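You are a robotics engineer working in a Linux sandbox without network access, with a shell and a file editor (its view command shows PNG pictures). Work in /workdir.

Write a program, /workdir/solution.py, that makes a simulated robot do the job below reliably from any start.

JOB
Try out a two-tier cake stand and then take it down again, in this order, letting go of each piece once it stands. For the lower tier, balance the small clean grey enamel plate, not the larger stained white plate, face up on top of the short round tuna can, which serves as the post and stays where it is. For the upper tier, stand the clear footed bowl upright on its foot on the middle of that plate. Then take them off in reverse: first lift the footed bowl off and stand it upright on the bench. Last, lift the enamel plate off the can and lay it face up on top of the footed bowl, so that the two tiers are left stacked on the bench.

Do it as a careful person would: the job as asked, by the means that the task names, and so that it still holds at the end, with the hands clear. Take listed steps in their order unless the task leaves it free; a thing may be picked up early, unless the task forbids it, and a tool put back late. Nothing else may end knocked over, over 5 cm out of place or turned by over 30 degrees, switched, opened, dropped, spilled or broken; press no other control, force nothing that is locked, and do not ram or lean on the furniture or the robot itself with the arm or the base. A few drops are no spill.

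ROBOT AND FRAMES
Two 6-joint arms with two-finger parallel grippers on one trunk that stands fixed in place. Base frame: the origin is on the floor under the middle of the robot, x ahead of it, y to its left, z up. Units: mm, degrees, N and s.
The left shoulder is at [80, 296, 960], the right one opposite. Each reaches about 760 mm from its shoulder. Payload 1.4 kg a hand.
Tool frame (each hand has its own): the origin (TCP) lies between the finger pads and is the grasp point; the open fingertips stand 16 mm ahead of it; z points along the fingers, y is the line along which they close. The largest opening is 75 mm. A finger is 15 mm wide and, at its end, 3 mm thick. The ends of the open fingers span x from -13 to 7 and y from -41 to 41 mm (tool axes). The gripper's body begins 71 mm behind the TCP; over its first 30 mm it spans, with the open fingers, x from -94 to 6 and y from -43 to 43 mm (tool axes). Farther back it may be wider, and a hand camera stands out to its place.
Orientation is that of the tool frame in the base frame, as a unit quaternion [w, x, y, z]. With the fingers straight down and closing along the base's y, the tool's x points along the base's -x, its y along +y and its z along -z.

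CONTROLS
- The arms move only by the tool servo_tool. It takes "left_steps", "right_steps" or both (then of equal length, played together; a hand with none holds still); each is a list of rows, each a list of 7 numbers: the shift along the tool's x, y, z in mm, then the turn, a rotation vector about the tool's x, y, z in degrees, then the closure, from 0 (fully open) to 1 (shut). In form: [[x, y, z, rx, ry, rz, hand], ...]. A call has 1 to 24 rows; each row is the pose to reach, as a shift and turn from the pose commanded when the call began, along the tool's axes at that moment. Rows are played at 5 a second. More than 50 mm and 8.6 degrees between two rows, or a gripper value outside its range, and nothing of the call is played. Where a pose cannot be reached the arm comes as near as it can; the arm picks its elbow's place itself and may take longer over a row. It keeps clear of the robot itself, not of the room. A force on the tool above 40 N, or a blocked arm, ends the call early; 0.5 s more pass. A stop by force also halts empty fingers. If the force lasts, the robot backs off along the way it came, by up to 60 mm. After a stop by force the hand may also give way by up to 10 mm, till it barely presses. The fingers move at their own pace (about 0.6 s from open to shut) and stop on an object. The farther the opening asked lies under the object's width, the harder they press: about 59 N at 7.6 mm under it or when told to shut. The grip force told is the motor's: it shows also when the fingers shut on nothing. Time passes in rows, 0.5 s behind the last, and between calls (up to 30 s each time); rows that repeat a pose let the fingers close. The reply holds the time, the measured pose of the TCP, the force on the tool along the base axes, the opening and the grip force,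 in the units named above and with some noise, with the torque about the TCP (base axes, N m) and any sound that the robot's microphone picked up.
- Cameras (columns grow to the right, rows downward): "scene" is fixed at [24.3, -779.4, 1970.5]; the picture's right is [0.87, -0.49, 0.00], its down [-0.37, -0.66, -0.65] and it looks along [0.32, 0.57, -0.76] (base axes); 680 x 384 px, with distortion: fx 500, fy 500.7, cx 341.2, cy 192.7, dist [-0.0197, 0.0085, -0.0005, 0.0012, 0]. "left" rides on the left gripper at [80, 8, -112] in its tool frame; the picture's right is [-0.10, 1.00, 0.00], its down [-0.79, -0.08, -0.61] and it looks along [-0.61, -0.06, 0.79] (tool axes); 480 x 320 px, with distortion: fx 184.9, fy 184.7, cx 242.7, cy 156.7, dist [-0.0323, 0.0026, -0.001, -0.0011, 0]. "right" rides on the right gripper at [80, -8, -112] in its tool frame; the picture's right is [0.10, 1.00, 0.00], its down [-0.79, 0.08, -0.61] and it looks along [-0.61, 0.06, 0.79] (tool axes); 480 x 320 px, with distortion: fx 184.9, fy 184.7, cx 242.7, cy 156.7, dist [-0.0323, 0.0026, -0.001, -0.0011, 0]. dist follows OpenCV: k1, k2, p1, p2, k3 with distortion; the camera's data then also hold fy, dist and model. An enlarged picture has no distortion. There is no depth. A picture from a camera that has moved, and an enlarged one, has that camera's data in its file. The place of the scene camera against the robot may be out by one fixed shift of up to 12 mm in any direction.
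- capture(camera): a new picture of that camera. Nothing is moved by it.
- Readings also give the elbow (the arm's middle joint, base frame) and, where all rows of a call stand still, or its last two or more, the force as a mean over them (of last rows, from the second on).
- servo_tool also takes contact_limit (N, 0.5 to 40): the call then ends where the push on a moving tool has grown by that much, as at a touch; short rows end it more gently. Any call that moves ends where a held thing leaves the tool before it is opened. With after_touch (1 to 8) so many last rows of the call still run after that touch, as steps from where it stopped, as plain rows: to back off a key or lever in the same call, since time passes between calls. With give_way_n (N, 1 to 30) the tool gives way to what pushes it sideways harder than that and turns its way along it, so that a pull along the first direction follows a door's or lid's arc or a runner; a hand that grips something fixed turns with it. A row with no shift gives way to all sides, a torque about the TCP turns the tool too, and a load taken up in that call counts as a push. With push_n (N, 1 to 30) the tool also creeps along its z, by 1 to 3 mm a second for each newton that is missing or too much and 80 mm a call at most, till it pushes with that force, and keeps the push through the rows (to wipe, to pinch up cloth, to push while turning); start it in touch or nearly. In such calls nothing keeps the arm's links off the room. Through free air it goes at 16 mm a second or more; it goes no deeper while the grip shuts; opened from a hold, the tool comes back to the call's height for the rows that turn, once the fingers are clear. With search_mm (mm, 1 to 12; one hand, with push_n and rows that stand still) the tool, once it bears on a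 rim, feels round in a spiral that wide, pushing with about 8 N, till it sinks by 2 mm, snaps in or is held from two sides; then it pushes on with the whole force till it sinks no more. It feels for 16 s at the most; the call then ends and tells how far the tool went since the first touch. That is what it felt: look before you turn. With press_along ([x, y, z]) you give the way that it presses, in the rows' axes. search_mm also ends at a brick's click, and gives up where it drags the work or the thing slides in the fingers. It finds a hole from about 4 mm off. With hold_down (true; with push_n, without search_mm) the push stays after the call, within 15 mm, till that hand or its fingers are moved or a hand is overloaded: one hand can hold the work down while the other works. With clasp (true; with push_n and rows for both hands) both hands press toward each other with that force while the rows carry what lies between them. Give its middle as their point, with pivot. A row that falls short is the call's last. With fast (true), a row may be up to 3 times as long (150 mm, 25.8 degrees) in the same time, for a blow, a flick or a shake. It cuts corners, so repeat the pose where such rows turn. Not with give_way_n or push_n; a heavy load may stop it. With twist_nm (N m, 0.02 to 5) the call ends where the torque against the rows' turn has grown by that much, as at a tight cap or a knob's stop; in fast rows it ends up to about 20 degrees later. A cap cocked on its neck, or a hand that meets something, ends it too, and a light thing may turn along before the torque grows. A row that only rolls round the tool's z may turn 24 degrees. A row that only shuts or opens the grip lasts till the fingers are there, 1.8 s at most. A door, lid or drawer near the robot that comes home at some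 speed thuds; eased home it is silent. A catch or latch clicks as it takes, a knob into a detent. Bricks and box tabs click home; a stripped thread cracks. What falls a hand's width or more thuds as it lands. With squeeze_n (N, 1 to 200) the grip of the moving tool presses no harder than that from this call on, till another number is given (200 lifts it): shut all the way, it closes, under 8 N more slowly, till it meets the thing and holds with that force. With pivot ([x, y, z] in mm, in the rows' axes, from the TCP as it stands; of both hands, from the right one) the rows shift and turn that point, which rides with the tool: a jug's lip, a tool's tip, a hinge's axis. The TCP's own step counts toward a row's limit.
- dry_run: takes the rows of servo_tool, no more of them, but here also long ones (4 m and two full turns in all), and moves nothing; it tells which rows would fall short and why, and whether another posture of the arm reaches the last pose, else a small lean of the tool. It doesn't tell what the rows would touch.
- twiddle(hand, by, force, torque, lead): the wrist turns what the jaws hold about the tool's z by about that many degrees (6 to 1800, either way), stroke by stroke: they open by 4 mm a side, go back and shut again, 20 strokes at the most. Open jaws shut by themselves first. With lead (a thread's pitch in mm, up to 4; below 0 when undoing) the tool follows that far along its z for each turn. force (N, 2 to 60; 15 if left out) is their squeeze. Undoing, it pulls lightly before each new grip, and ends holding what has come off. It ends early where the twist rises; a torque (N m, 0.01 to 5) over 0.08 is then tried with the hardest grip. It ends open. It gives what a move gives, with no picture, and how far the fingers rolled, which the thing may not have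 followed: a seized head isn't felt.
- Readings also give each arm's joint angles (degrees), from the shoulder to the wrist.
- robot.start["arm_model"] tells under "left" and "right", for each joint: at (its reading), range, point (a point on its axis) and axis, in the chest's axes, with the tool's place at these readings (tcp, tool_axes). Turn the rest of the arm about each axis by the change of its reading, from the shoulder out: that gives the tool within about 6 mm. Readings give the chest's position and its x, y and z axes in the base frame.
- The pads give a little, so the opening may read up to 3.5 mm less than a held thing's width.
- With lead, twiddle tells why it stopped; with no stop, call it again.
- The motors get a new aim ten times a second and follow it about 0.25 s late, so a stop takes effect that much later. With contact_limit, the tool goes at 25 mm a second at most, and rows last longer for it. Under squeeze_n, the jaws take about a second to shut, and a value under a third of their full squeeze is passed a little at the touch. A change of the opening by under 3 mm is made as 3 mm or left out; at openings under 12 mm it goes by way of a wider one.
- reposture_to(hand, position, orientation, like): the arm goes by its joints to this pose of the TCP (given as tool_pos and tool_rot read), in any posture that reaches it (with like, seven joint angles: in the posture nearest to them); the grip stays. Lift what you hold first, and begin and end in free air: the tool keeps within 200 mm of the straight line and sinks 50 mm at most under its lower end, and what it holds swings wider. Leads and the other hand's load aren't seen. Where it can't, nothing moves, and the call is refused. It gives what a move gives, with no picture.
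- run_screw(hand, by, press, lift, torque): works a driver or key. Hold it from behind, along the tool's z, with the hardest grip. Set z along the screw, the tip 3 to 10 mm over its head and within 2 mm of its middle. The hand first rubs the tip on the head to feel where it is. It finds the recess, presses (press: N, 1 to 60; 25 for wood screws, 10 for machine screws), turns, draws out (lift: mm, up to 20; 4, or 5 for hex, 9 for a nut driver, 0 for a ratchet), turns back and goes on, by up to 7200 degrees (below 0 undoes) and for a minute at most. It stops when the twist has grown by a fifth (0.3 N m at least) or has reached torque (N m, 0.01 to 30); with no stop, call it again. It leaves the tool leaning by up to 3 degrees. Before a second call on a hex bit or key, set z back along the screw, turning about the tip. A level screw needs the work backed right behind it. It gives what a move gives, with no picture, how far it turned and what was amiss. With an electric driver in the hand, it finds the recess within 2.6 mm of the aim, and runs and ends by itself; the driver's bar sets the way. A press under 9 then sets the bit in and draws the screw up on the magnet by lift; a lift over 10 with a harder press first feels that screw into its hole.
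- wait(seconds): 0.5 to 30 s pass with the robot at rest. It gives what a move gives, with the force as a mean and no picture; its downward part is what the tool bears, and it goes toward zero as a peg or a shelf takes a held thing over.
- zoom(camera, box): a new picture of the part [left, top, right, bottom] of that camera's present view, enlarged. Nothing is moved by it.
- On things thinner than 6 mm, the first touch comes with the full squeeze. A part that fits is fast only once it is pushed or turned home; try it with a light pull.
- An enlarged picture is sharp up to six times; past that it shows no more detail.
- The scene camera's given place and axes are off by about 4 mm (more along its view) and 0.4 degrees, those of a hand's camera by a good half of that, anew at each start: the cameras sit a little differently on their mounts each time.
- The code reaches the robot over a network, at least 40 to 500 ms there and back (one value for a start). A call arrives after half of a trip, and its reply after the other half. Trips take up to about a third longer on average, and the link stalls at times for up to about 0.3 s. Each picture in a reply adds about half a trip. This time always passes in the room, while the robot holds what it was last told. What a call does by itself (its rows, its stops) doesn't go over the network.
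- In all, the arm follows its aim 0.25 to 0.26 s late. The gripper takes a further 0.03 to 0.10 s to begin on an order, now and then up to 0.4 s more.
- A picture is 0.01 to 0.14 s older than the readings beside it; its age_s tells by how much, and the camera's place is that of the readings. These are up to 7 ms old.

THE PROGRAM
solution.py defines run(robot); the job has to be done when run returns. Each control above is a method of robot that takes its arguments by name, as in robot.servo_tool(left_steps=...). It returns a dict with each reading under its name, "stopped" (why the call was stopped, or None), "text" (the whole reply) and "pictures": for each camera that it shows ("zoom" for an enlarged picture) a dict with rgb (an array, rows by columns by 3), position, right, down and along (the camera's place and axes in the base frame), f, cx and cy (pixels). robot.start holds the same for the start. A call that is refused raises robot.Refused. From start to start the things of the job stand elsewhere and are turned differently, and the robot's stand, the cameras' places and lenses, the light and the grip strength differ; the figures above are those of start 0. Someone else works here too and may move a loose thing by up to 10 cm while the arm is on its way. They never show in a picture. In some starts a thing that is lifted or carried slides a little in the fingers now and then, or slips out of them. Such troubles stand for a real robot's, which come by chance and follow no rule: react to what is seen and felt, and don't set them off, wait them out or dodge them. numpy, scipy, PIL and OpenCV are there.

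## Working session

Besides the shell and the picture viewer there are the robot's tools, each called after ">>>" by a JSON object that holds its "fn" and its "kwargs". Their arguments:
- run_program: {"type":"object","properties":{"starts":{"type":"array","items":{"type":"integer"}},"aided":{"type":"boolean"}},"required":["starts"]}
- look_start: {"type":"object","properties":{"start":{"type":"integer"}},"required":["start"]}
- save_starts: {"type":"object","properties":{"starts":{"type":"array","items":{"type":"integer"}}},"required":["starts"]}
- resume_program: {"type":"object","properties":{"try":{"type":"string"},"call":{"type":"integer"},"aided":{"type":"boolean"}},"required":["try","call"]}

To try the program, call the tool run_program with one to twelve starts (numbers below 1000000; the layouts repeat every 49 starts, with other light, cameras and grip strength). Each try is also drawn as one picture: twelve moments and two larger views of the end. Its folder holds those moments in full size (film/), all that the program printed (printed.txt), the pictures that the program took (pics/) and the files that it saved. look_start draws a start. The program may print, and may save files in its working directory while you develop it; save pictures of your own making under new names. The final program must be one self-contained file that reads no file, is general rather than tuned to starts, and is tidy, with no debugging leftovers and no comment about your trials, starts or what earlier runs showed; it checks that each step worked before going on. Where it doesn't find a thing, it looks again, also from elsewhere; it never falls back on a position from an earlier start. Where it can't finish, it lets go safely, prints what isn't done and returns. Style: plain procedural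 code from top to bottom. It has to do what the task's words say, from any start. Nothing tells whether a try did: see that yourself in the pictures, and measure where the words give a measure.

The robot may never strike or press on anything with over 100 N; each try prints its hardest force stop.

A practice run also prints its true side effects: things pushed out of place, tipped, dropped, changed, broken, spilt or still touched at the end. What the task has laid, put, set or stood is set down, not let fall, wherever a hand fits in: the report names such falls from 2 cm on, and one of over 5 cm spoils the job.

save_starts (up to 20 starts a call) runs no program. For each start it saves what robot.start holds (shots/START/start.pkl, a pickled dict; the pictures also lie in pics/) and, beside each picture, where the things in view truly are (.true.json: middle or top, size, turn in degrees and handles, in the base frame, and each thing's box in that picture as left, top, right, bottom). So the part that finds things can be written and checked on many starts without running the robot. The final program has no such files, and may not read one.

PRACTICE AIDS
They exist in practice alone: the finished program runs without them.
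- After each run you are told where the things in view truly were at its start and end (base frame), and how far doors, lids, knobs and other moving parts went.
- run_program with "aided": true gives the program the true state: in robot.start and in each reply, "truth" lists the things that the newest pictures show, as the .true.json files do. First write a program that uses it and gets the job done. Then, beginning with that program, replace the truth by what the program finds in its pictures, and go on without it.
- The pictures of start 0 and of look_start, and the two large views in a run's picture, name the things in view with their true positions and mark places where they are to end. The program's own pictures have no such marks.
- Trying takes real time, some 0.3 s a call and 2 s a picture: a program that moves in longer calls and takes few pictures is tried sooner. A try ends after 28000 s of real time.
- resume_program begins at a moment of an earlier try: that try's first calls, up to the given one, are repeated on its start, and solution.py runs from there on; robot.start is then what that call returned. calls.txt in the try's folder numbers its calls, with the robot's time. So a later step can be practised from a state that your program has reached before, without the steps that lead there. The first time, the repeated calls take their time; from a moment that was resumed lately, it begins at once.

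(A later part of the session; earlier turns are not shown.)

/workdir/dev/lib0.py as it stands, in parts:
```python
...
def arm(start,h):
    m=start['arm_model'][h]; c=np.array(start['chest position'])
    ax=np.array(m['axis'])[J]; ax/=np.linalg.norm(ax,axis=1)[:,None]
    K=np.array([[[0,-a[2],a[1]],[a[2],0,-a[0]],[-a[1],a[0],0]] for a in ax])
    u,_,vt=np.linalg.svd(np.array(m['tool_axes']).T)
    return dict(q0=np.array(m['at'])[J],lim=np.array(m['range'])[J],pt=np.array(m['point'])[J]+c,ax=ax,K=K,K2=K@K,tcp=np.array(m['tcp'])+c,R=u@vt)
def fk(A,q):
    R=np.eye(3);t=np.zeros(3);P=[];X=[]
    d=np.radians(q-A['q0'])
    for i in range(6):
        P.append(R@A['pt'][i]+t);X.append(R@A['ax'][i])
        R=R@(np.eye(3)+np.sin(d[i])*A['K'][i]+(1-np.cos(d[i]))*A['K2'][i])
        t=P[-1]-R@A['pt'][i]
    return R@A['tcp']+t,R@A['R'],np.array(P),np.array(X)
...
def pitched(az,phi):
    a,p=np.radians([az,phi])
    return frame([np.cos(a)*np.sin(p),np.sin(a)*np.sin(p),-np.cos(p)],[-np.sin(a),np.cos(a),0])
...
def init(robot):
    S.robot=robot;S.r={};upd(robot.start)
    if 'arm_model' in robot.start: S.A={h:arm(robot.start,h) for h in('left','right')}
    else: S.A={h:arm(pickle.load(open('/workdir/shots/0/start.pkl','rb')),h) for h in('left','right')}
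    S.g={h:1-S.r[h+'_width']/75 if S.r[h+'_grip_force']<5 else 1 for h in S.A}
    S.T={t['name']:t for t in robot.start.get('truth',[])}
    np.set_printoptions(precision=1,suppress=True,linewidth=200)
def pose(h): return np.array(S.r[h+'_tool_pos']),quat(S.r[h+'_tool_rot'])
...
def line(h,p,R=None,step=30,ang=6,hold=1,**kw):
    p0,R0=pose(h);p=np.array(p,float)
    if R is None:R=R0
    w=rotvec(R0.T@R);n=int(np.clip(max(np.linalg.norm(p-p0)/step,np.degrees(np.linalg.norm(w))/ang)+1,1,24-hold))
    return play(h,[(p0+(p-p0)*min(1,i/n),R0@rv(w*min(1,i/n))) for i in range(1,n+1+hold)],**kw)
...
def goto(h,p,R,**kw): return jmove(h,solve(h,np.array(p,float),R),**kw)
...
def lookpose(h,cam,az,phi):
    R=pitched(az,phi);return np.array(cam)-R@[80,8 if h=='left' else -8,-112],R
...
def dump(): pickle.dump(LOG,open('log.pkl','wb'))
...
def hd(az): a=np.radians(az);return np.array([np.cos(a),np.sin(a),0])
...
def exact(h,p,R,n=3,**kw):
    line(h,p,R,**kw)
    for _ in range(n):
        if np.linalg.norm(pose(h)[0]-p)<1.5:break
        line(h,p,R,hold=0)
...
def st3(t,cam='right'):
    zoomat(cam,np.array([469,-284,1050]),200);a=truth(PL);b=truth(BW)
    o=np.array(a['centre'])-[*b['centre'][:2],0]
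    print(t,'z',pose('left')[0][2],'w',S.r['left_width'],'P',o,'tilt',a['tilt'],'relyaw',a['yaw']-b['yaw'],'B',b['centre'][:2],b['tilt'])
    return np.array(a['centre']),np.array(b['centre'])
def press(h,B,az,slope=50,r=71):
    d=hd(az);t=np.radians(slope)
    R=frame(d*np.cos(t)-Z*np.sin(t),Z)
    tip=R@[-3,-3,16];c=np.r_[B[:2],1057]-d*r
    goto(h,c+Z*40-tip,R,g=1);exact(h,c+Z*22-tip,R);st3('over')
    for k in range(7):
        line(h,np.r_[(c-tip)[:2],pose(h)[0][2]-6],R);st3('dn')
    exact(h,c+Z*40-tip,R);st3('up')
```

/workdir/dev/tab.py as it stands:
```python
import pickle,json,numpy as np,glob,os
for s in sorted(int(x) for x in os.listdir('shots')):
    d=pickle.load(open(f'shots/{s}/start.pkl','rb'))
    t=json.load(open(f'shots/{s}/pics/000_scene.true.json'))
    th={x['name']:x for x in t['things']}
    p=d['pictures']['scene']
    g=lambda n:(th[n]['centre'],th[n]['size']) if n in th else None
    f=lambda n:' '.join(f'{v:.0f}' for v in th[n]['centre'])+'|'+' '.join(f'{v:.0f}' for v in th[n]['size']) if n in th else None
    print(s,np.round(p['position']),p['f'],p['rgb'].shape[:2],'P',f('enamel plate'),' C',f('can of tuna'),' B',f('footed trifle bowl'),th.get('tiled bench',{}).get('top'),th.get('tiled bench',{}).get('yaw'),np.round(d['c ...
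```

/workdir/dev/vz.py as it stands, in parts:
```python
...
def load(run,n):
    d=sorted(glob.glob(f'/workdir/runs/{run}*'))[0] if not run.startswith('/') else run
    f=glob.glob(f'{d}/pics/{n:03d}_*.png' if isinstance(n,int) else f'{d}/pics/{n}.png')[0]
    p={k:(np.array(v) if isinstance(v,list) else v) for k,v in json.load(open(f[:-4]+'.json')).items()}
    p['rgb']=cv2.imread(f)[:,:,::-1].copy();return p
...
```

>>> {"fn": "resume_program", "kwargs": {"try": "021_start0", "call": 137, "aided": true}}

```text
start 0: the program ran to its end; ended at 148 s after 29 calls; force stops 0; side effects: none; picture: runs/022_start0/film.png
truly, at the start (base frame, mm): enamel plate middle [454.0, 226.0, 913.0], turned -85.0 degrees; can of tuna middle [429.0, -18.0, 919.0], turned -30.0 degrees; footed trifle bowl middle [465.0, -284.0, 978.0], turned -39.0 degrees; tiled bench top [760.0, 20.0, 900.0], turned -90.0 degrees; cutlery drawer middle [586.0, -305.0, 746.0], slid to 0.1 (shut 0.0, open 380.0); towel drawer middle [586.0, 345.0, 746.0], slid to 0.0 (shut 0.0, open 380.0); mug middle [700.0, 320.0, 947.0], turned -120.0 degrees; mug middle [710.0, -280.0, 947.0], turned 110.0 degrees; cereal bowl middle [720.0, 100.0, 934.0], turned -90.0 degrees
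truly, at the end (base frame, mm): enamel plate middle [467.0, -286.0, 1036.0], turned -126.0 degrees; can of tuna middle [429.0, -18.0, 919.0], turned -30.0 degrees; footed trifle bowl middle [472.0, -288.0, 978.0], turned -32.0 degrees; tiled bench top [760.0, 20.0, 900.0], turned -90.0 degrees; mug middle [710.0, -280.0, 947.0], turned 110.0 degrees; cutlery drawer middle [586.0, -305.0, 746.0], slid to 0.1 (shut 0.0, open 380.0); teaspoon middle [720.0, -100.0, 907.0], turned -5.0 degrees
truly, parts that move: cutlery drawer slides from 0 (shut) to 380 (open) mm: 0.1 at the start, 0.1 to 0.1 on the way, 0.1 at the end; towel drawer slides from 0 (shut) to 380 (open) mm: 0 at the start, 0 to 0 on the way, 0 at the end
start z 1081.8 w 11.6 P [  -4.    2. 1036.] tilt 17 relyaw -94.0 B [472.0, -288.0] 0
az -39.84681422987178
out z 1108.1 w 11.6 P [  -5.    2. 1036.] tilt 22 relyaw -94.0 B [472.0, -288.0] 0
IK fail 54.645760154531295 [ 412.4 -234.3 1110.4]
over z 1088.0 w 0.0 P [  -5.    2. 1036.] tilt 22 relyaw -94.0 B [472.0, -288.0] 0
dn z 1088.2 w 0.0 P [  -5.    2. 1036.] tilt 22 relyaw -94.0 B [472.0, -288.0] 0
dn z 1087.6 w 0.0 P [  -5.    2. 1036.] tilt 22 relyaw -94.0 B [472.0, -288.0] 0
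dn z 1088.3 w 0.0 P [  -5.    2. 1036.] tilt 22 relyaw -94.0 B [472.0, -288.0] 0
dn z 1088.0 w 0.0 P [  -5.    2. 1036.] tilt 22 relyaw -94.0 B [472.0, -288.0] 0
dn z 1088.2 w 0.0 P [  -5.    2. 1036.] tilt 22 relyaw -94.0 B [472.0, -288.0] 0
dn z 1077.7 w 0.0 P [  -5.    2. 1036.] tilt 22 relyaw -94.0 B [472.0, -288.0] 0
dn z 1077.9 w 0.0 P [  -5.    2. 1036.] tilt 22 relyaw -94.0 B [472.0, -288.0] 0
up z 1078.1 w 0.0 P [  -5.    2. 1036.] tilt 22 relyaw -94.0 B [472.0, -288.0] 0
```

```bash
cd /workdir; python - <<'E'
import re
s=open('dev/lib0.py').read()
s=s[:s.index('def press(')]
s+='''def press(h,B,az,slope=35,r=71,cam='left'):
    d=hd(az);R=pitched(az,90-slope)
    tip=R@[7,0,16];c=np.r_[B[:2],1057]-d*r
    goto(h,c+Z*60-tip,R,g=1);exact(h,c+Z*25-tip,R);st3('over',cam)
    for k in range(8):
        line(h,np.r_[(c-tip)[:2],pose(h)[0][2]-6],R);st3('dn %.1f'%(pose(h)[0]+tip)[2],cam)
    exact(h,c+Z*40-tip,R);st3('up',cam)
'''
open('dev/lib0.py','w').write(s)
E
cat > dev/e1.py <<'E'
def run(robot):
    init(robot)
    B=np.array([472,-288,900.])
    h='left'
    goto(h,*lookpose(h,[440,0,1150],-80,30))
    st3('see','left')
    goto('right',[300,-300,1190],pitched(-10,55),g=1)
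    press('right',B,-30)
    dump()
E
cat dev/lib0.py dev/e1.py > solution.py; sed -n 137,143p runs/022_start0/calls.txt
```

```text
137 129.4 s zoom
138 129.6 s zoom
139 131.4 s servo_tool
140 131.6 s zoom
141 132.6 s servo_tool
142 134.3 s servo_tool
143 135.1 s servo_tool
```

>>> {"fn": "resume_program", "kwargs": {"try": "022_start0", "call": 141, "aided": true}}

```text
start 0: the program ran to its end; ended at 156 s after 28 calls; force stops 0; side effects: none; picture: runs/023_start0/film.png
truly, at the start (base frame, mm): enamel plate middle [454.0, 226.0, 913.0], turned -85.0 degrees; can of tuna middle [429.0, -18.0, 919.0], turned -30.0 degrees; footed trifle bowl middle [465.0, -284.0, 978.0], turned -39.0 degrees; tiled bench top [760.0, 20.0, 900.0], turned -90.0 degrees; cutlery drawer middle [586.0, -305.0, 746.0], slid to 0.1 (shut 0.0, open 380.0); towel drawer middle [586.0, 345.0, 746.0], slid to 0.0 (shut 0.0, open 380.0); mug middle [700.0, 320.0, 947.0], turned -120.0 degrees; mug middle [710.0, -280.0, 947.0], turned 110.0 degrees; cereal bowl middle [720.0, 100.0, 934.0], turned -90.0 degrees
truly, at the end (base frame, mm): enamel plate middle [470.0, -289.0, 1035.0], turned -125.0 degrees; can of tuna middle [429.0, -18.0, 919.0], turned -30.0 degrees; footed trifle bowl middle [472.0, -288.0, 978.0], turned -31.0 degrees; tiled bench top [760.0, 20.0, 900.0], turned -90.0 degrees; mug middle [710.0, -280.0, 947.0], turned 110.0 degrees; teaspoon middle [720.0, -100.0, 907.0], turned -5.0 degrees; cereal bowl middle [720.0, 100.0, 934.0], turned -90.0 degrees; cutlery drawer middle [586.0, -305.0, 746.0], slid to 0.1 (shut 0.0, open 380.0)
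truly, parts that move: cutlery drawer slides from 0 (shut) to 380 (open) mm: 0.1 at the start, 0.1 to 0.1 on the way, 0.1 at the end; towel drawer slides from 0 (shut) to 380 (open) mm: 0 at the start, 0 to 0 on the way, 0 at the end
IK fail 78.773894277539 [ 453.9 -124.8 1093. ]
see z 1050.0 w 11.6 P [  -5.    2. 1036.] tilt 22 relyaw -94.0 B [472.0, -288.0] 0
over z 1050.1 w 11.6 P [  -5.    2. 1036.] tilt 22 relyaw -94.0 B [472.0, -288.0] 0
dn 1075.3 z 1050.1 w 11.6 P [  -4.    2. 1036.] tilt 21 relyaw -94.0 B [472.0, -288.0] 0
dn 1071.7 z 1050.1 w 11.6 P [  -4.    2. 1036.] tilt 19 relyaw -94.0 B [472.0, -288.0] 0
dn 1066.4 z 1050.2 w 11.6 P [  -4.    1. 1036.] tilt 15 relyaw -94.0 B [472.0, -288.0] 0
dn 1058.8 z 1050.2 w 11.6 P [  -3.    1. 1036.] tilt 10 relyaw -94.0 B [472.0, -288.0] 0
dn 1053.8 z 1050.3 w 11.6 P [  -3.    0. 1036.] tilt 7 relyaw -94.0 B [472.0, -288.0] 0
dn 1048.6 z 1050.3 w 11.6 P [  -2.   -1. 1035.] tilt 5 relyaw -94.0 B [472.0, -288.0] 0
dn 1047.8 z 1050.3 w 11.6 P [  -2.   -1. 1035.] tilt 5 relyaw -94.0 B [472.0, -288.0] 0
dn 1047.3 z 1050.4 w 11.6 P [  -2.   -1. 1035.] tilt 5 relyaw -94.0 B [472.0, -288.0] 0
up z 1050.5 w 11.6 P [  -2.   -1. 1035.] tilt 5 relyaw -94.0 B [472.0, -288.0] 0
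```

```bash
cd /workdir
python dev/tab.py | head -52; python - <<'E'
import pickle,numpy as np
np.set_printoptions(precision=3,suppress=True,linewidth=200)
for s in (0,26):
  st=pickle.load(open(f'shots/{s}/start.pkl','rb'))
  for h in('left','right')[:2 if s==0 else 1]:
    m=st['arm_model'][h]
    for k,v in m.items(): print(h,k,np.array(v).round(3).tolist())
  print(st['chest position'],st['chest axes'])
print([k for k in st])
E
```

```text
0 [  24. -779. 1970.] 500.0 (384, 680) P 454 226 913|166 166 26  C 429 -18 919|85 85 38  B 465 -284 978|179 175 157 [760.0, 20.0, 900.0] -90.0 [  0.  -0. 960.]
1 [  43.   10. 1498.] 306.3 (384, 680) P 522 282 913|166 166 26  C 567 -61 919|85 85 38  B 510 -250 978|179 175 157 [760.0, 20.0, 900.0] -90.0 [  0.   0. 960.]
2 [ 406. -165. 1972.] 367.9 (384, 680) P 538 322 913|166 166 26  C 496 156 919|85 85 38  B 557 -203 978|179 175 157 [810.0, 170.0, 900.0] -90.0 [  0.   0. 960.]
3 [ 385.  -73. 1974.] 458.7 (384, 680) P 458 186 913|166 166 26  C 424 -14 919|85 85 38  B 515 -265 978|179 175 157 [760.0, 20.0, 900.0] -90.0 [  0.  -0. 960.]
4 [ 146.  -48. 1926.] 504.9 (384, 680) P 470 200 913|166 166 26  C 437 -22 919|85 85 38  B 523 -327 978|179 175 157 [760.0, 20.0, 900.0] -90.0 [ -0.   0. 960.]
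5 [  46.  752. 1930.] 471.9 (384, 680) P 496 265 913|166 166 26  C 430 7 919|85 85 38  B 538 -255 978|179 175 157 [760.0, 20.0, 900.0] -90.0 [ -0.   0. 960.]
6 [ 163.  119. 2274.] 504.9 (384, 680) P 449 204 913|166 166 26  C 485 -83 919|85 85 38  B 462 -285 978|179 175 157 [760.0, 20.0, 900.0] -90.0 [ -0.   0. 960.]
7 [ 200. -743. 1642.] 504.9 (384, 680) P 456 175 913|166 166 26  C 550 -53 919|85 85 38  B 499 -318 978|179 175 157 [760.0, -30.0, 900.0] -90.0 [ -0.  -0. 960.]
8 [ 199.   33. 1949.] 504.9 (384, 680) P 516 331 913|166 166 26  C 507 146 919|85 85 38  B 543 -203 978|179 175 157 [810.0, 170.0, 900.0] -90.0 [  0.   0. 960.]
9 [ 175. -334. 1932.] 504.9 (384, 680) P 382 226 913|166 166 26  C 514 66 919|85 85 38  B 445 -142 978|179 175 157 [710.0, 70.0, 900.0] -90.0 [  0.  -0. 960.]
10 [ 107.  602. 1675.] 387.4 (384, 680) P 541 277 913|166 166 26  C 526 97 919|85 85 38  B 505 -117 978|179 175 157 [810.0, 170.0, 900.0] -90.0 [ -0.  -0. 960.]
11 [ 138. -193. 1936.] 502.3 (384, 680) P 509 195 913|166 166 26  C 409 -66 919|85 85 38  B 473 -327 978|179 175 157 [760.0, 20.0, 900.0] -90.0 [ -0.   0. 960.]
12 [ 299. -143. 1962.] 436.7 (384, 680) P 501 186 913|166 166 26  C 578 12 919|85 85 38  B 473 -245 978|179 175 157 [760.0, 20.0, 900.0] -90.0 [ -0.  -0. 960.]
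13 [ 445.  -18. 2007.] 471.7 (384, 680) P 460 109 913|166 166 26  C 480 -129 919|85 85 38  B 482 -329 978|179 175 157 [760.0, -30.0, 900.0] -90.0 [ -0.   0. 960.]
14 [ 261. -146. 1962.] 407.6 (384, 680) P 483 247 913|166 166 26  C 452 37 919|85 85 38  B 476 -272 978|179 175 157 [760.0, 20.0, 900.0] -90.0 [  0.   0. 960.]
15 [ 474.  289. 1973.] 364.6 (384, 680) P 499 298 913|166 166 26  C 417 -5 919|85 85 38  B 472 -241 978|179 175 157 [760.0, 120.0, 900.0] -90.0 [ -0.  -0. 960.]
16 [ 511.  252. 1954.] 436.5 (384, 680) P 459 243 913|166 166 26  C 515 -41 919|85 85 38  B 460 -224 978|179 175 157 [760.0, 20.0, 900.0] -90.0 [ -0.  -0. 960.]
17 [ 503.    8. 1995.] 418.0 (384, 680) P 427 177 913|166 166 26  C 449 -23 919|85 85 38  B 455 -247 978|179 175 157 [710.0, 70.0, 900.0] -90.0 [ -0.  -0. 960.]
18 [ 592.   98. 1999.] 394.3 (384, 680) P 458 203 913|166 166 26  C 450 -1 919|85 85 38  B 468 -321 978|179 175 157 [760.0, 20.0, 900.0] -90.0 [  0.   0. 960.]
19 [  143. -1390.  2163.] 504.9 (384, 680) P 484 90 913|166 166 26  C 465 -171 919|85 85 38  B 470 -410 978|179 175 157 [760.0, -80.0, 900.0] -90.0 [  0.   0. 960.]
20 [ 373. -273. 1969.] 429.5 (384, 680) P 457 87 913|166 166 26  C 537 -102 919|85 85 38  B 403 -292 978|179 175 157 [710.0, -30.0, 900.0] -90.0 [ -0.   0. 960.]
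21 [ 694. -162. 1986.] 438.0 (384, 680) P 451 178 913|166 166 26  C 509 -7 919|85 85 38  B 496 -351 978|179 175 157 [760.0, 20.0, 900.0] -90.0 [  0.  -0. 960.]
22 [ 522.  133. 2009.] 420.9 (384, 680) P 473 271 913|166 166 26  C 511 6 919|85 85 38  B 476 -259 978|179 175 157 [760.0, 20.0, 900.0] -90.0 [ -0.   0. 960.]
23 [ 428.  148. 2010.] 372.2 (384, 680) P 552 297 913|166 166 26  C 555 107 919|85 85 38  B 526 -165 978|179 175 157 [810.0, 170.0, 900.0] -90.0 [ -0.   0. 960.]
24 [ 132. -682. 1593.] 349.7 (384, 680) P 475 280 913|166 166 26  C 446 11 919|85 85 38  B 465 -207 978|179 175 157 [760.0, 20.0, 900.0] -90.0 [ -0.   0. 960.]
25 [ 695. -304. 1973.] 383.2 (384, 680) P 483 166 913|166 166 26  C 536 -78 919|85 85 38  B 500 -320 978|179 175 157 [760.0, -30.0, 900.0] -90.0 [ -0.   0. 960.]
26 [ -38. -658. 1595.] 464.4 (384, 680) P 511 112 913|166 166 26  C 624 -240 919|85 85 38  B 560 -400 978|179 175 157 [810.0, -130.0, 900.0] -90.0 [  0.  -0. 960.]
27 [ 758. -156. 1953.] 424.6 (384, 680) P 439 213 913|166 166 26  C 526 2 919|85 85 38  B 519 -234 978|179 175 157 [760.0, 20.0, 900.0] -90.0 [  0.  -0. 960.]
28 [ 167. -702. 1593.] 352.4 (384, 680) P 513 242 913|166 166 26  C 544 35 919|85 85 38  B 466 -215 978|179 175 157 [760.0, 70.0, 900.0] -90.0 [ -0.  -0. 960.]
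29 [ 164. -720. 2089.] 482.2 (384, 680) P 479 257 913|166 166 26  C 518 0 919|85 85 38  B 501 -226 978|179 175 157 [760.0, 20.0, 900.0] -90.0 [  0.   0. 960.]
30 [ 476. -208. 2017.] 389.3 (384, 680) P 451 256 913|166 166 26  C 486 -62 919|85 85 38  B 432 -239 978|179 175 157 [710.0, 20.0, 900.0] -90.0 [ -0.   0. 960.]
31 [ 561.  168. 1962.] 420.8 (384, 680) P 469 188 913|166 166 26  C 511 -32 919|85 85 38  B 486 -279 978|179 175 157 [760.0, 20.0, 900.0] -90.0 [ -0.   0. 960.]
32 [ -73. -447. 1722.] 398.1 (384, 680) P 467 187 913|166 166 26  C 421 -116 919|85 85 38  B 443 -340 978|179 175 157 [710.0, 20.0, 900.0] -90.0 [  0.  -0. 960.]
33 [ 274.  565. 1701.] 414.9 (384, 680) P 458 190 913|166 166 26  C 539 4 919|85 85 38  B 487 -339 978|179 175 157 [760.0, 20.0, 900.0] -90.0 [  0.   0. 960.]
34 [  12. -525. 1749.] 504.9 (384, 680) P 493 70 913|166 166 26  C 509 -85 919|85 85 38  B 498 -355 978|179 175 157 [760.0, -30.0, 900.0] -90.0 [ -0.  -0. 960.]
35 [ 540.    6. 2088.] 402.9 (384, 680) P 532 366 913|166 166 26  C 625 114 919|85 85 38  B 517 -158 978|179 175 157 [810.0, 170.0, 900.0] -90.0 [ -0.  -0. 960.]
36 [ 307.  364. 1935.] 393.7 (384, 680) P 519 311 913|166 166 26  C 479 101 919|85 85 38  B 549 -110 978|179 175 157 None None [  0.   0. 960.]
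37 [ 179.   44. 1924.] 454.8 (384, 680) P 477 137 913|166 166 26  C 435 -80 919|85 85 38  B 486 -275 978|179 175 157 [760.0, 20.0, 900.0] -90.0 [ -0.  -0. 960.]
38 [ 254.  458. 1788.] 329.2 (384, 680) P 441 167 913|166 166 26  C 533 -103 919|85 85 38  B 493 -292 978|179 175 157 [760.0, 20.0, 900.0] -90.0 [  0.  -0. 960.]
39 [ -63. -634. 2075.] 504.9 (384, 680) P 479 211 913|166 166 26  C 446 -69 919|85 85 38  B 459 -292 978|179 175 157 [760.0, 20.0, 900.0] -90.0 [  0.   0. 960.]
40 [ 486. -261. 1951.] 389.3 (384, 680) P 465 167 913|166 166 26  C 545 -84 919|85 85 38  B 435 -262 978|179 175 157 [760.0, 20.0, 900.0] -90.0 [ -0.   0. 960.]
41 [ 154. -702. 1580.] 347.4 (384, 680) P 533 288 913|166 166 26  C 470 -46 919|85 85 38  B 471 -239 978|179 175 157 [760.0, 20.0, 900.0] -90.0 [ -0.  -0. 960.]
42 [ 210.   21. 1947.] 504.9 (384, 680) P 486 283 913|166 166 26  C 483 70 919|85 85 38  B 517 -116 978|179 175 157 [760.0, 70.0, 900.0] -90.0 [  0.  -0. 960.]
43 [ 465. -286. 1990.] 370.1 (384, 680) P 517 196 913|166 166 26  C 465 5 919|85 85 38  B 480 -321 978|179 175 157 [760.0, 20.0, 900.0] -90.0 [  0.  -0. 960.]
44 [ 108.  359. 1799.] 437.7 (384, 680) P 423 188 913|166 166 26  C 481 0 919|85 85 38  B 446 -200 978|179 175 157 [710.0, 70.0, 900.0] -90.0 [ -0.   0. 960.]
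45 [ 498. -755. 2112.] 504.9 (384, 680) P 468 190 913|166 166 26  C 493 -14 919|85 85 38  B 503 -220 978|179 175 157 [760.0, 20.0, 900.0] -90.0 [  0.   0. 960.]
46 [ 450.  138. 1999.] 396.4 (384, 680) P 511 247 913|166 166 26  C 572 74 919|85 85 38  B 524 -251 978|179 175 157 [760.0, 20.0, 900.0] -90.0 [ -0.   0. 960.]
47 [ 231. -575. 1678.] 355.4 (384, 680) P 463 290 913|166 166 26  C 572 111 919|85 85 38  B 494 -169 978|179 175 157 [760.0, 120.0, 900.0] -90.0 [  0.  -0. 960.]
48 [ 362. -286. 1942.] 473.3 (384, 680) P 478 139 913|166 166 26  C 546 -66 919|85 85 38  B 480 -266 978|179 175 157 [760.0, 20.0, 900.0] -90.0 [  0.   0. 960.]
49 [ 321. -800. 1520.] 498.4 (384, 680) P 454 226 913|166 166 26  C 429 -18 919|85 85 38  B 465 -284 978|179 175 157 [760.0, 20.0, 900.0] -90.0 [ -0.   0. 960.]
50 [ 142. -705. 2091.] 469.2 (384, 680) P 522 282 913|166 166 26  C 567 -61 919|85 85 38  B 510 -250 978|179 175 157 [760.0, 20.0, 900.0] -90.0 [  0.  -0. 960.]
51 [ 470.  316. 1961.] 361.4 (384, 680) P 538 322 913|166 166 26  C 496 156 919|85 85 38  B 557 -203 978|179 175 157 [810.0, 170.0, 900.0] -90.0 [ -0.   0. 960.]
left at [10.97, 7.58, 0.0, 118.71, 53.46, 89.67, 10.93]
left range [[-148.0, 173.0], [-88.0, 118.0], [0.0, 0.0], [2.0, 175.0], [-88.0, 88.0], [2.0, 178.0], [-118.0, 118.0]]
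left point [[60.0, 300.0, -40.9], [79.6, 296.2, 0.0], [79.6, 296.2, 0.0], [113.8, 289.5, 261.7], [342.5, 245.2, 165.1], [381.6, 237.6, 91.2], [343.0, 244.9, 55.8]]
left axis [[0.0, 0.0, -1.0], [0.19, 0.982, 0.0], [0.0, 0.0, 0.0], [0.19, 0.982, 0.0], [0.19, 0.982, 0.0], [0.982, -0.19, 0.004], [-0.003, 0.006, 1.0]]Traceback (most recent call last):
  File "<stdin>", line 7, in <module>
numpy._core._exceptions._UFuncOutputCastingError: Cannot cast ufunc 'multiply' output from dtype('float64') to dtype('bool') with casting rule 'same_kind'
```

```bash
cd /workdir; python - <<'E'
import pickle,numpy as np,sys
sys.path.insert(0,'dev')
from lib0 import *
np.set_printoptions(precision=2,suppress=True,linewidth=200)
st=pickle.load(open('shots/0/start.pkl','rb'))
print(list(st['arm_model']['left']), {k:v for k,v in st['arm_model']['left'].items() if k not in('at','range','point','axis')})
for s in (0,26,35):
  st=pickle.load(open(f'shots/{s}/start.pkl','rb'))
  for h in('left','right'):
    A=arm(st,h)
    p,R,P,X=fk(A,np.array([0,0,90,0,90,0.]))
    if s==0 or h=='left': print(s,h,'tcp',p,'\nR',R.tolist() if 0 else R.ravel(),'\nP',P.ravel(),'\nX',X.ravel())
E
```

```text
['at', 'range', 'point', 'axis', 'slides', 'tcp', 'tool_axes'] {'slides': [False, False, False, False, False, False, False], 'tcp': [299.4, 244.1, -75.4], 'tool_axes': [[-1.0, 0.0008, -0.0032], [0.0008, 1.0, -0.0064], [0.0032, -0.0064, -1.0]]}
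0 left tcp [ 565.39  299.95 1239.78] 
R [-0.  0.  1. -0.  1. -0. -1. -0. -0.] 
P [  60.1   300.    918.8    80.06  300.    959.7    80.09  299.93 1223.71  325.03  299.96 1283.72  399.1   299.94 1323.23  434.33  299.95 1283.8 ] 
X [ 0.  0. -1.  0.  1.  0.  0.  1. -0.  0.  1. -0. -0.  0.  1. -1.  0.  0.]
0 right tcp [ 565.39 -300.07 1239.75] 
R [ 0.  0.  1.  0.  1. -0. -1.  0.  0.] 
P [  60.1  -300.    918.8    80.11 -299.97  959.7    80.15 -300.01 1223.7   325.08 -299.99 1283.67  399.11 -300.04 1323.25  434.38 -300.02 1283.73] 
X [ 0.  0.  1.  0.  1.  0.  0.  1.  0.  0.  1. -0.  0. -0. -1.  1. -0.  0.]
26 left tcp [ 565.32  299.88 1239.81] 
R [ 0. -0.  1. -0.  1.  0. -1. -0.  0.] 
P [  60.    299.9   918.9    80.    299.92  959.8    79.97  299.87 1223.82  324.99  299.84 1283.79  398.97  299.88 1323.33  434.29  299.9  1283.84] 
X [ 0.  0. -1.  0.  1.  0.  0.  1. -0.  0.  1. -0. -0.  0.  1. -1. -0. -0.]
35 left tcp [ 565.15  299.73 1240.09] 
R [ 0.  0.  1.  0.  1. -0. -1.  0.  0.] 
P [  59.9   299.7   919.1    79.84  299.66  960.     79.86  299.64 1224.05  324.94  299.71 1284.02  398.92  299.7  1323.43  434.25  299.76 1283.99] 
X [ 0.  0. -1. -0.  1.  0. -0.  1.  0. -0.  1.  0. -0. -0.  1. -1.  0. -0.]
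```

```bash
cd /workdir; ls runs/009_start0/film runs/008_start0/film; python - <<'E'
import cv2,glob
fs=sorted(glob.glob('runs/008_start0/film/*.png'))
print(cv2.imread(fs[0]).shape)
im=cv2.imread('runs/020_start0/film.png');print(im.shape)
E
```

```text
runs/008_start0/film:
00_0s.png
01_6s.png
02_11s.png
03_16s.png
04_23s.png
05_29s.png
06_42s.png
07_49s.png
08_54s.png
09_60s.png
10_66s.png
11_70s.png

runs/009_start0/film:
00_0s.png
01_11s.png
02_16s.png
03_29s.png
04_35s.png
05_49s.png
06_54s.png
07_66s.png
08_73s.png
09_84s.png
10_89s.png
11_95s.png
(400, 640, 3)
(1000, 1280, 3)
```

View /workdir/runs/020_start0/film.png

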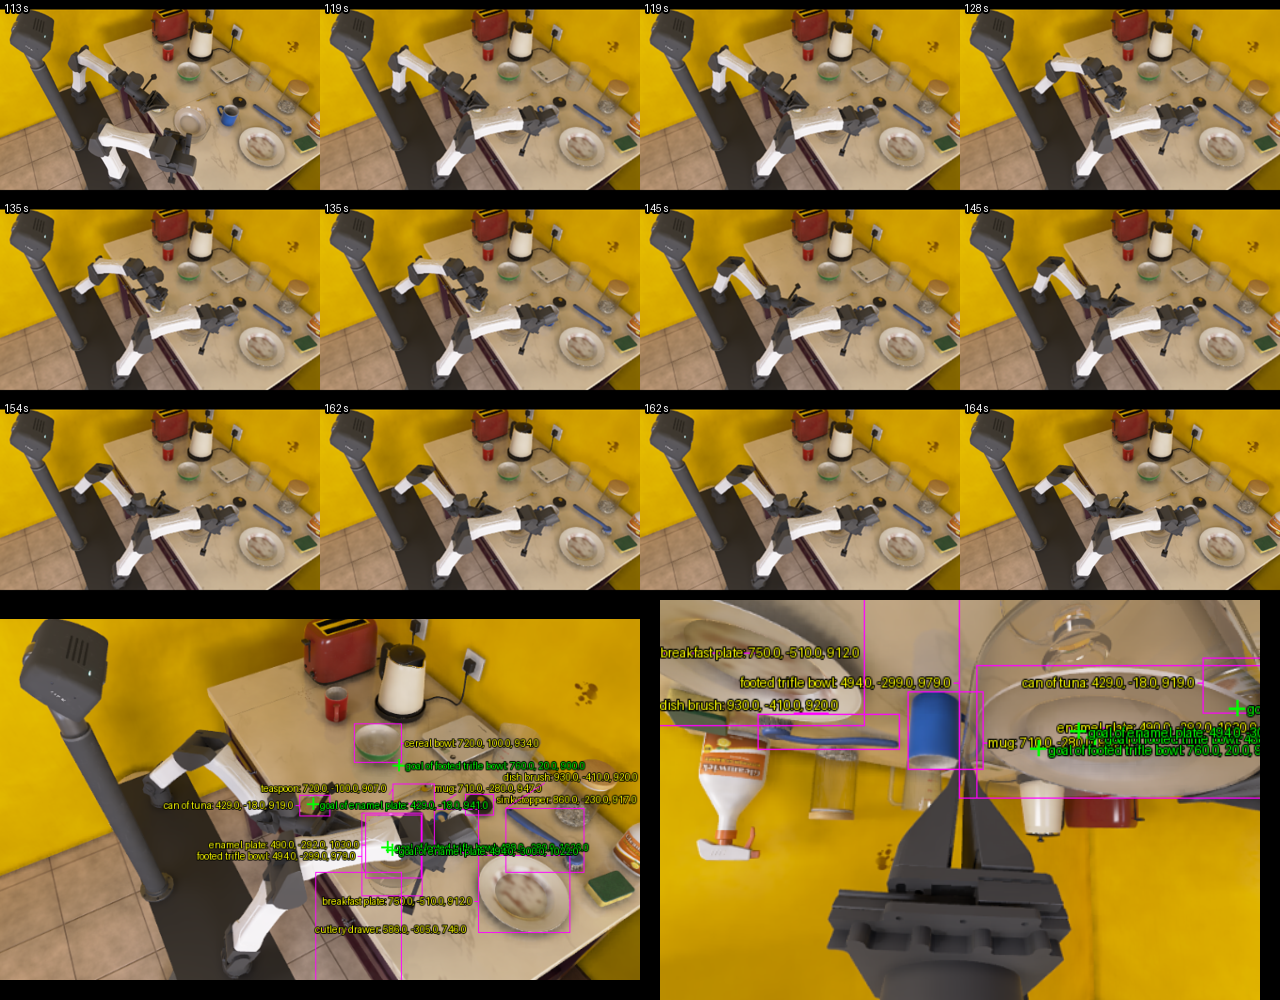

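```bash
cd /workdir; mkdir -p src; cat > src/kin.py <<'E'
import cv2
import numpy as np
from scipy.spatial.transform import Rotation

UP = np.array([0.0, 0.0, 1.0])
SIDE = {"left": 1, "right": -1}
WRIST = np.array([-44.0, 0.0, -166.3])
TOOL_AT_REST = np.array([[0.0, 0.0, 1.0], [0.0, 1.0, 0.0], [-1.0, 0.0, 0.0]])
UPPER_ARM, FOREARM, FOREARM_BEND, WRIST_LINK = 264.0, 252.2, np.radians(13.76), 74.0
JOINT_LOW = np.radians([-140, -88, -88, -88, -88, -118])
JOINT_HIGH = np.radians([140, 118, 85, 88, 88, 118])


def unit(v):
    v = np.asarray(v, float)
    return v / np.linalg.norm(v, axis=-1, keepdims=True)


def heading(degrees):
    a = np.radians(degrees)
    return np.array([np.cos(a), np.sin(a), 0.0])


def turn(vector):
    return Rotation.from_rotvec(vector).as_matrix()


def turn_between(start, end):
    return Rotation.from_matrix(end @ np.swapaxes(start, -1, -2)).as_rotvec()


def axes(z, y):
    z = unit(z)
    y = unit(y - z * np.dot(y, z))
    return np.column_stack([np.cross(y, z), y, z])


def arm_root(hand):
    return np.array([60.0, 300.0 * SIDE[hand], 960.0])


def joints_for(hand, p, rot):
    wrist = p + rot @ WRIST - arm_root(hand)
    swing = np.arctan2(wrist[..., 1], wrist[..., 0])
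    in_plane = turn(-swing[..., None] * UP) @ rot @ TOOL_AT_REST.T
    pitch, yaw, roll = np.moveaxis(Rotation.from_matrix(in_plane).as_euler("YZX"), -1, 0)
    out = np.hypot(wrist[..., 0], wrist[..., 1]) - 20 - WRIST_LINK * np.cos(pitch)
    high = wrist[..., 2] + WRIST_LINK * np.sin(pitch)
    span = (out ** 2 + high ** 2 - UPPER_ARM ** 2 - FOREARM ** 2) / (2 * UPPER_ARM * FOREARM)
    bend = np.arccos(np.clip(span, -1, 1)) - np.maximum(span - 1, 0)
    shoulder = np.arctan2(out, high) - np.arctan2(FOREARM * np.sin(bend), UPPER_ARM + FOREARM * np.cos(bend))
    elbow = bend + FOREARM_BEND - np.pi / 2
    return np.stack([swing, shoulder, elbow, pitch - shoulder - elbow, yaw, roll], -1)


def arm_points(hand, q):
    swing, shoulder, elbow, bend, yaw, roll = np.moveaxis(q, -1, 0)
    out = np.stack([np.cos(swing), np.sin(swing), 0 * swing], -1)
    pitch = shoulder + elbow + bend
    points = [arm_root(hand) + 20 * out]
    for length, lean in ((UPPER_ARM, shoulder), (FOREARM, shoulder + elbow + np.pi / 2 - FOREARM_BEND),
                         (WRIST_LINK, pitch + np.pi / 2)):
        points.append(points[-1] + length * (np.sin(lean)[..., None] * out + np.cos(lean)[..., None] * UP))
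    wrist = Rotation.from_euler("YZX", np.stack([pitch, yaw, roll], -1)).as_matrix()
    rot = turn(swing[..., None] * UP) @ wrist @ TOOL_AT_REST
    return points, points[-1] - rot @ WRIST, rot
E
cat > dev/e2.py <<'E'
import pickle
class S: pass
LOG=[]
def note(r,tag):
    S.r.update({k:v for k,v in r.items() if k.startswith(('left_','right_'))})
    LOG.append(dict(tag=tag,r={k:v for k,v in r.items() if k not in('pictures','text','arm_model')},cmd={h:(c[0].copy(),c[1].copy()) for h,c in S.cmd.items()},pics=r.get('pictures',{})))
    return r
def pose(h):
    w=S.r[h+'_tool_rot'];return np.array(S.r[h+'_tool_pos']),Rotation.from_quat([*w[1:],w[0]]).as_matrix()
def play(paths,g=0.0):
    n=len(next(iter(paths.values())))
    for i in range(0,n,24):
        kw={}
        for h,ps in paths.items():
            p0,R0=S.cmd[h]
            kw[h+'_steps']=[[*map(float,R0.T@(p-p0)),*map(float,np.degrees(R0.T@turn_between(R0,R))),g] for p,R in ps[i:i+24]]
            S.cmd[h]=ps[i:i+24][-1]
        r=note(S.robot.servo_tool(**kw),'move')
        if r['stopped']:print('STOP',r['stopped'])
def jpath(h,goals,n):
    q=joints_for(h,*S.cmd[h]);out=[]
    for (p,R),k in zip(goals,n):
        q1=joints_for(h,np.array(p,float),R);_,P,RR=arm_points(h,q+(q1-q)*np.linspace(0,1,k+1)[1:,None]);out+=list(zip(P,RR));q=q1
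    return out+out[-1:]
def pitched(az,phi):
    p=np.radians(phi);return axes(heading(az)*np.sin(p)-UP*np.cos(p),heading(az+90))
def lookpose(h,cam,az,phi):
    R=pitched(az,phi);return np.array(cam)-R@[80,8*SIDE[h],-112],R
def zoomat(h,pic,P,size):
    c=np.array(P)-pic['position'];z=c@pic['along'];u=pic['cx']+pic['f']*(c@pic['right'])/z;v=pic['cy']+pic['f']*(c@pic['down'])/z
    hh=np.clip(pic['f']*size/2/z,27,150);hw=1.5*hh;u=np.clip(u,hw,480-hw);v=np.clip(v,hh,320-hh)
    return note(S.robot.zoom(camera=h,box=[int(u-hw),int(v-hh),int(u+hw),int(v+hh)]),'zoom '+h)
def run(robot):
    S.robot=robot;S.r={};S.cmd={};note({k:v for k,v in robot.start.items() if k!='pictures'},'start')
    S.cmd={h:pose(h) for h in SIDE}
    T={t['name']:t for t in robot.start['truth']}
    play({h:jpath(h,[(S.cmd[h][0]*[1,1,0]+[-55,0,max(985,S.cmd[h][0][2])],S.cmd[h][1]),lookpose(h,[150,SIDE[h]*230,1185],-SIDE[h]*5,40)],[6,16]) for h in SIDE})
    for h in SIDE:
        r=note(robot.capture(camera=h),'cap '+h);pic=r['pictures'][h]
        T.update({t['name']:t for t in r['truth']})
        for box in([0,0,240,160],[240,0,480,160]): note(robot.zoom(camera=h,box=box),'tile '+h)
        for n,size in (('enamel plate',200),('can of tuna',150)) if h=='left' else (('can of tuna',150),('footed trifle bowl',280)):
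            if n in T: zoomat(h,pic,T[n]['centre'],size)
    if FRICTION:
        h='left'
        play({h:jpath(h,[([450,150,1050],axes(heading(-30)*0.93-UP*0.37,UP))],[24])})
        q=joints_for(h,*S.cmd[h])
        for s in [1]*8+[-1]*16+[1]*10:
            q=q+s*np.radians([.25,.25,-.25,.5,.5,.5])
            _,p,R=arm_points(h,q);play({h:[(p,R)]})
        play({h:jpath(h,[lookpose(h,[150,SIDE[h]*230,1185],-SIDE[h]*5,40)],[24])})
    pickle.dump(LOG,open('log.pkl','wb'))
E
(cat src/kin.py; echo FRICTION=True; cat dev/e2.py) > solution.py
python - <<'E'
import sys,pickle;sys.path[:0]=['src','dev']
import importlib.util
sp=importlib.util.spec_from_file_location('s','solution.py');s=importlib.util.module_from_spec(sp);sp.loader.exec_module(s)
import numpy as np
np.set_printoptions(precision=1,suppress=True,linewidth=200)
L=pickle.load(open('runs/019_start0/log.pkl','rb'))
for tag,r,p in L[::9]:
  for h in s.SIDE:
    if h+'_tool_pos' in r:
        s.S.r=r;q=s.joints_for(h,*s.pose(h));print(h,np.degrees(q),r[h+'_joint angles'],s.arm_points(h,q)[1]-s.pose(h)[0])
for h in s.SIDE: print(np.degrees(s.joints_for(h,*s.lookpose(h,[150,s.SIDE[h]*230,1185],-s.SIDE[h]*5,40))))
E
```

```text
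left [-61.8  20.3  -9.7  14.9   5.9  86.8] [61.8, 20.3, 0.0, 80.4, 14.8, 95.9, -86.9] [ 0. -0.  0.]
right [-48.6  -6.2  -0.7  87.9  68.7 -85.4] [-48.6, -6.2, 0.0, 89.3, 87.9, 21.3, -85.5] [-0.  0.  0.]
left [-61.8  20.2  -9.6  14.9   5.9  86.8] [61.8, 20.2, 0.0, 80.4, 14.8, 95.9, -86.9] [-0. -0.  0.]
right [-17.   27.2 -31.9  66.6  37.8 -38.2] [-17.0, 27.2, 0.0, 58.1, 66.6, 52.2, -38.2] [-0. -0. -0.]
left [-55.1  48.2 -67.8  70.8  -0.3   1.1] [55.0, 48.5, 0.0, 21.6, 71.1, 89.6, -1.1] [ 0. -0. -0.]
right [-17.   27.3 -32.2  66.9  38.  -38.1] [-17.0, 27.1, 0.0, 58.0, 66.8, 52.1, -38.0] [ 0. -0.  0.]
[-29.2 -20.2  -4.6  77.4  15.2 -19. ]
[ 29.2 -20.2  -4.6  77.4 -15.2  19. ]
```

>>> {"fn": "run_program", "kwargs": {"starts": [1,9,26], "aided": true}}

```text
start 1: the program ran to its end; ended at 48 s after 49 calls; force stops 0; side effects: none; picture: runs/024_start1/film.png
truly, at the start (base frame, mm): enamel plate middle [522.0, 282.0, 913.0], turned 1.0 degrees; can of tuna middle [567.0, -61.0, 919.0], turned -28.0 degrees; footed trifle bowl middle [510.0, -250.0, 978.0], turned -90.0 degrees; tiled bench top [760.0, 20.0, 900.0], turned -90.0 degrees; towel drawer middle [586.0, 345.0, 746.0], slid to 0.0 (shut 0.0, open 380.0); cutlery drawer middle [586.0, -305.0, 746.0], slid to 0.1 (shut 0.0, open 380.0); mug middle [700.0, 320.0, 947.0], turned -120.0 degrees; mug middle [710.0, -280.0, 947.0], turned 110.0 degrees
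truly, at the end (base frame, mm): enamel plate middle [522.0, 282.0, 913.0], turned 1.0 degrees; can of tuna middle [567.0, -61.0, 919.0], turned -28.0 degrees; footed trifle bowl middle [510.0, -250.0, 978.0], turned -90.0 degrees; tiled bench top [760.0, 20.0, 900.0], turned -90.0 degrees
truly, parts that move: towel drawer slides from 0 (shut) to 380 (open) mm: 0 at the start, 0 to 0 on the way, 0 at the end; cutlery drawer slides from 0 (shut) to 380 (open) mm: 0.1 at the start, 0.1 to 0.1 on the way, 0.1 at the end

start 9: the program ran to its end; ended at 42 s after 49 calls; force stops 1, the hardest at 40 N; side effects: enamel plate was dragged, not carried; picture: runs/024_start9/film.png
truly, at the start (base frame, mm): enamel plate middle [382.0, 226.0, 913.0], turned -92.0 degrees; can of tuna middle [514.0, 66.0, 919.0], turned -4.0 degrees; footed trifle bowl middle [445.0, -142.0, 978.0], turned -83.0 degrees; tiled bench top [710.0, 70.0, 900.0], turned -90.0 degrees; mug middle [650.0, 370.0, 947.0], turned -120.0 degrees; towel drawer middle [536.0, 395.0, 746.0], slid to 0.0 (shut 0.0, open 380.0); cereal bowl middle [670.0, 150.0, 934.0], turned -90.0 degrees
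truly, at the end (base frame, mm): enamel plate middle [392.0, 193.0, 913.0], turned -105.0 degrees; can of tuna middle [514.0, 66.0, 919.0], turned -4.0 degrees; footed trifle bowl middle [445.0, -142.0, 978.0], turned -83.0 degrees; tiled bench top [710.0, 70.0, 900.0], turned -90.0 degrees; mug middle [650.0, 370.0, 947.0], turned -120.0 degrees; towel drawer middle [536.0, 395.0, 746.0], slid to 0.0 (shut 0.0, open 380.0); cereal bowl middle [670.0, 150.0, 934.0], turned -90.0 degrees
truly, parts that move: towel drawer slides from 0 (shut) to 380 (open) mm: 0 at the start, 0 to 0 on the way, 0 at the end
STOP stopped in row 17 (left hand): the force on the tool passed its limit at 40 N (the readings are from after the stop); the commanded pose is now the measured one

start 26: the program ran to its end; ended at 51 s after 49 calls; force stops 0; side effects: none; picture: runs/024_start26/film.png
truly, at the start (base frame, mm): enamel plate middle [511.0, 112.0, 913.0], turned -20.0 degrees; can of tuna middle [624.0, -240.0, 919.0], turned -63.0 degrees; footed trifle bowl middle [560.0, -400.0, 978.0], turned -90.0 degrees; tiled bench top [810.0, -130.0, 900.0], turned -90.0 degrees; towel drawer middle [636.0, 195.0, 746.0], slid to 0.0 (shut 0.0, open 380.0); cutlery drawer middle [636.0, -455.0, 746.0], slid to 0.1 (shut 0.0, open 380.0)
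truly, at the end (base frame, mm): enamel plate middle [511.0, 112.0, 913.0], turned -20.0 degrees; can of tuna middle [624.0, -240.0, 919.0], turned -63.0 degrees; footed trifle bowl middle [560.0, -400.0, 978.0], turned -90.0 degrees; tiled bench top [810.0, -130.0, 900.0], turned -90.0 degrees
truly, parts that move: towel drawer slides from 0 (shut) to 380 (open) mm: 0 at the start, 0 to 0 on the way, 0 at the end; cutlery drawer slides from 0 (shut) to 380 (open) mm: 0.1 at the start, 0.1 to 0.1 on the way, 0.1 at the end; toaster browning dial turns from 0 (shut) to 250 (open) degrees: 100 at the start, 100 to 100 on the way, 100 at the end
```

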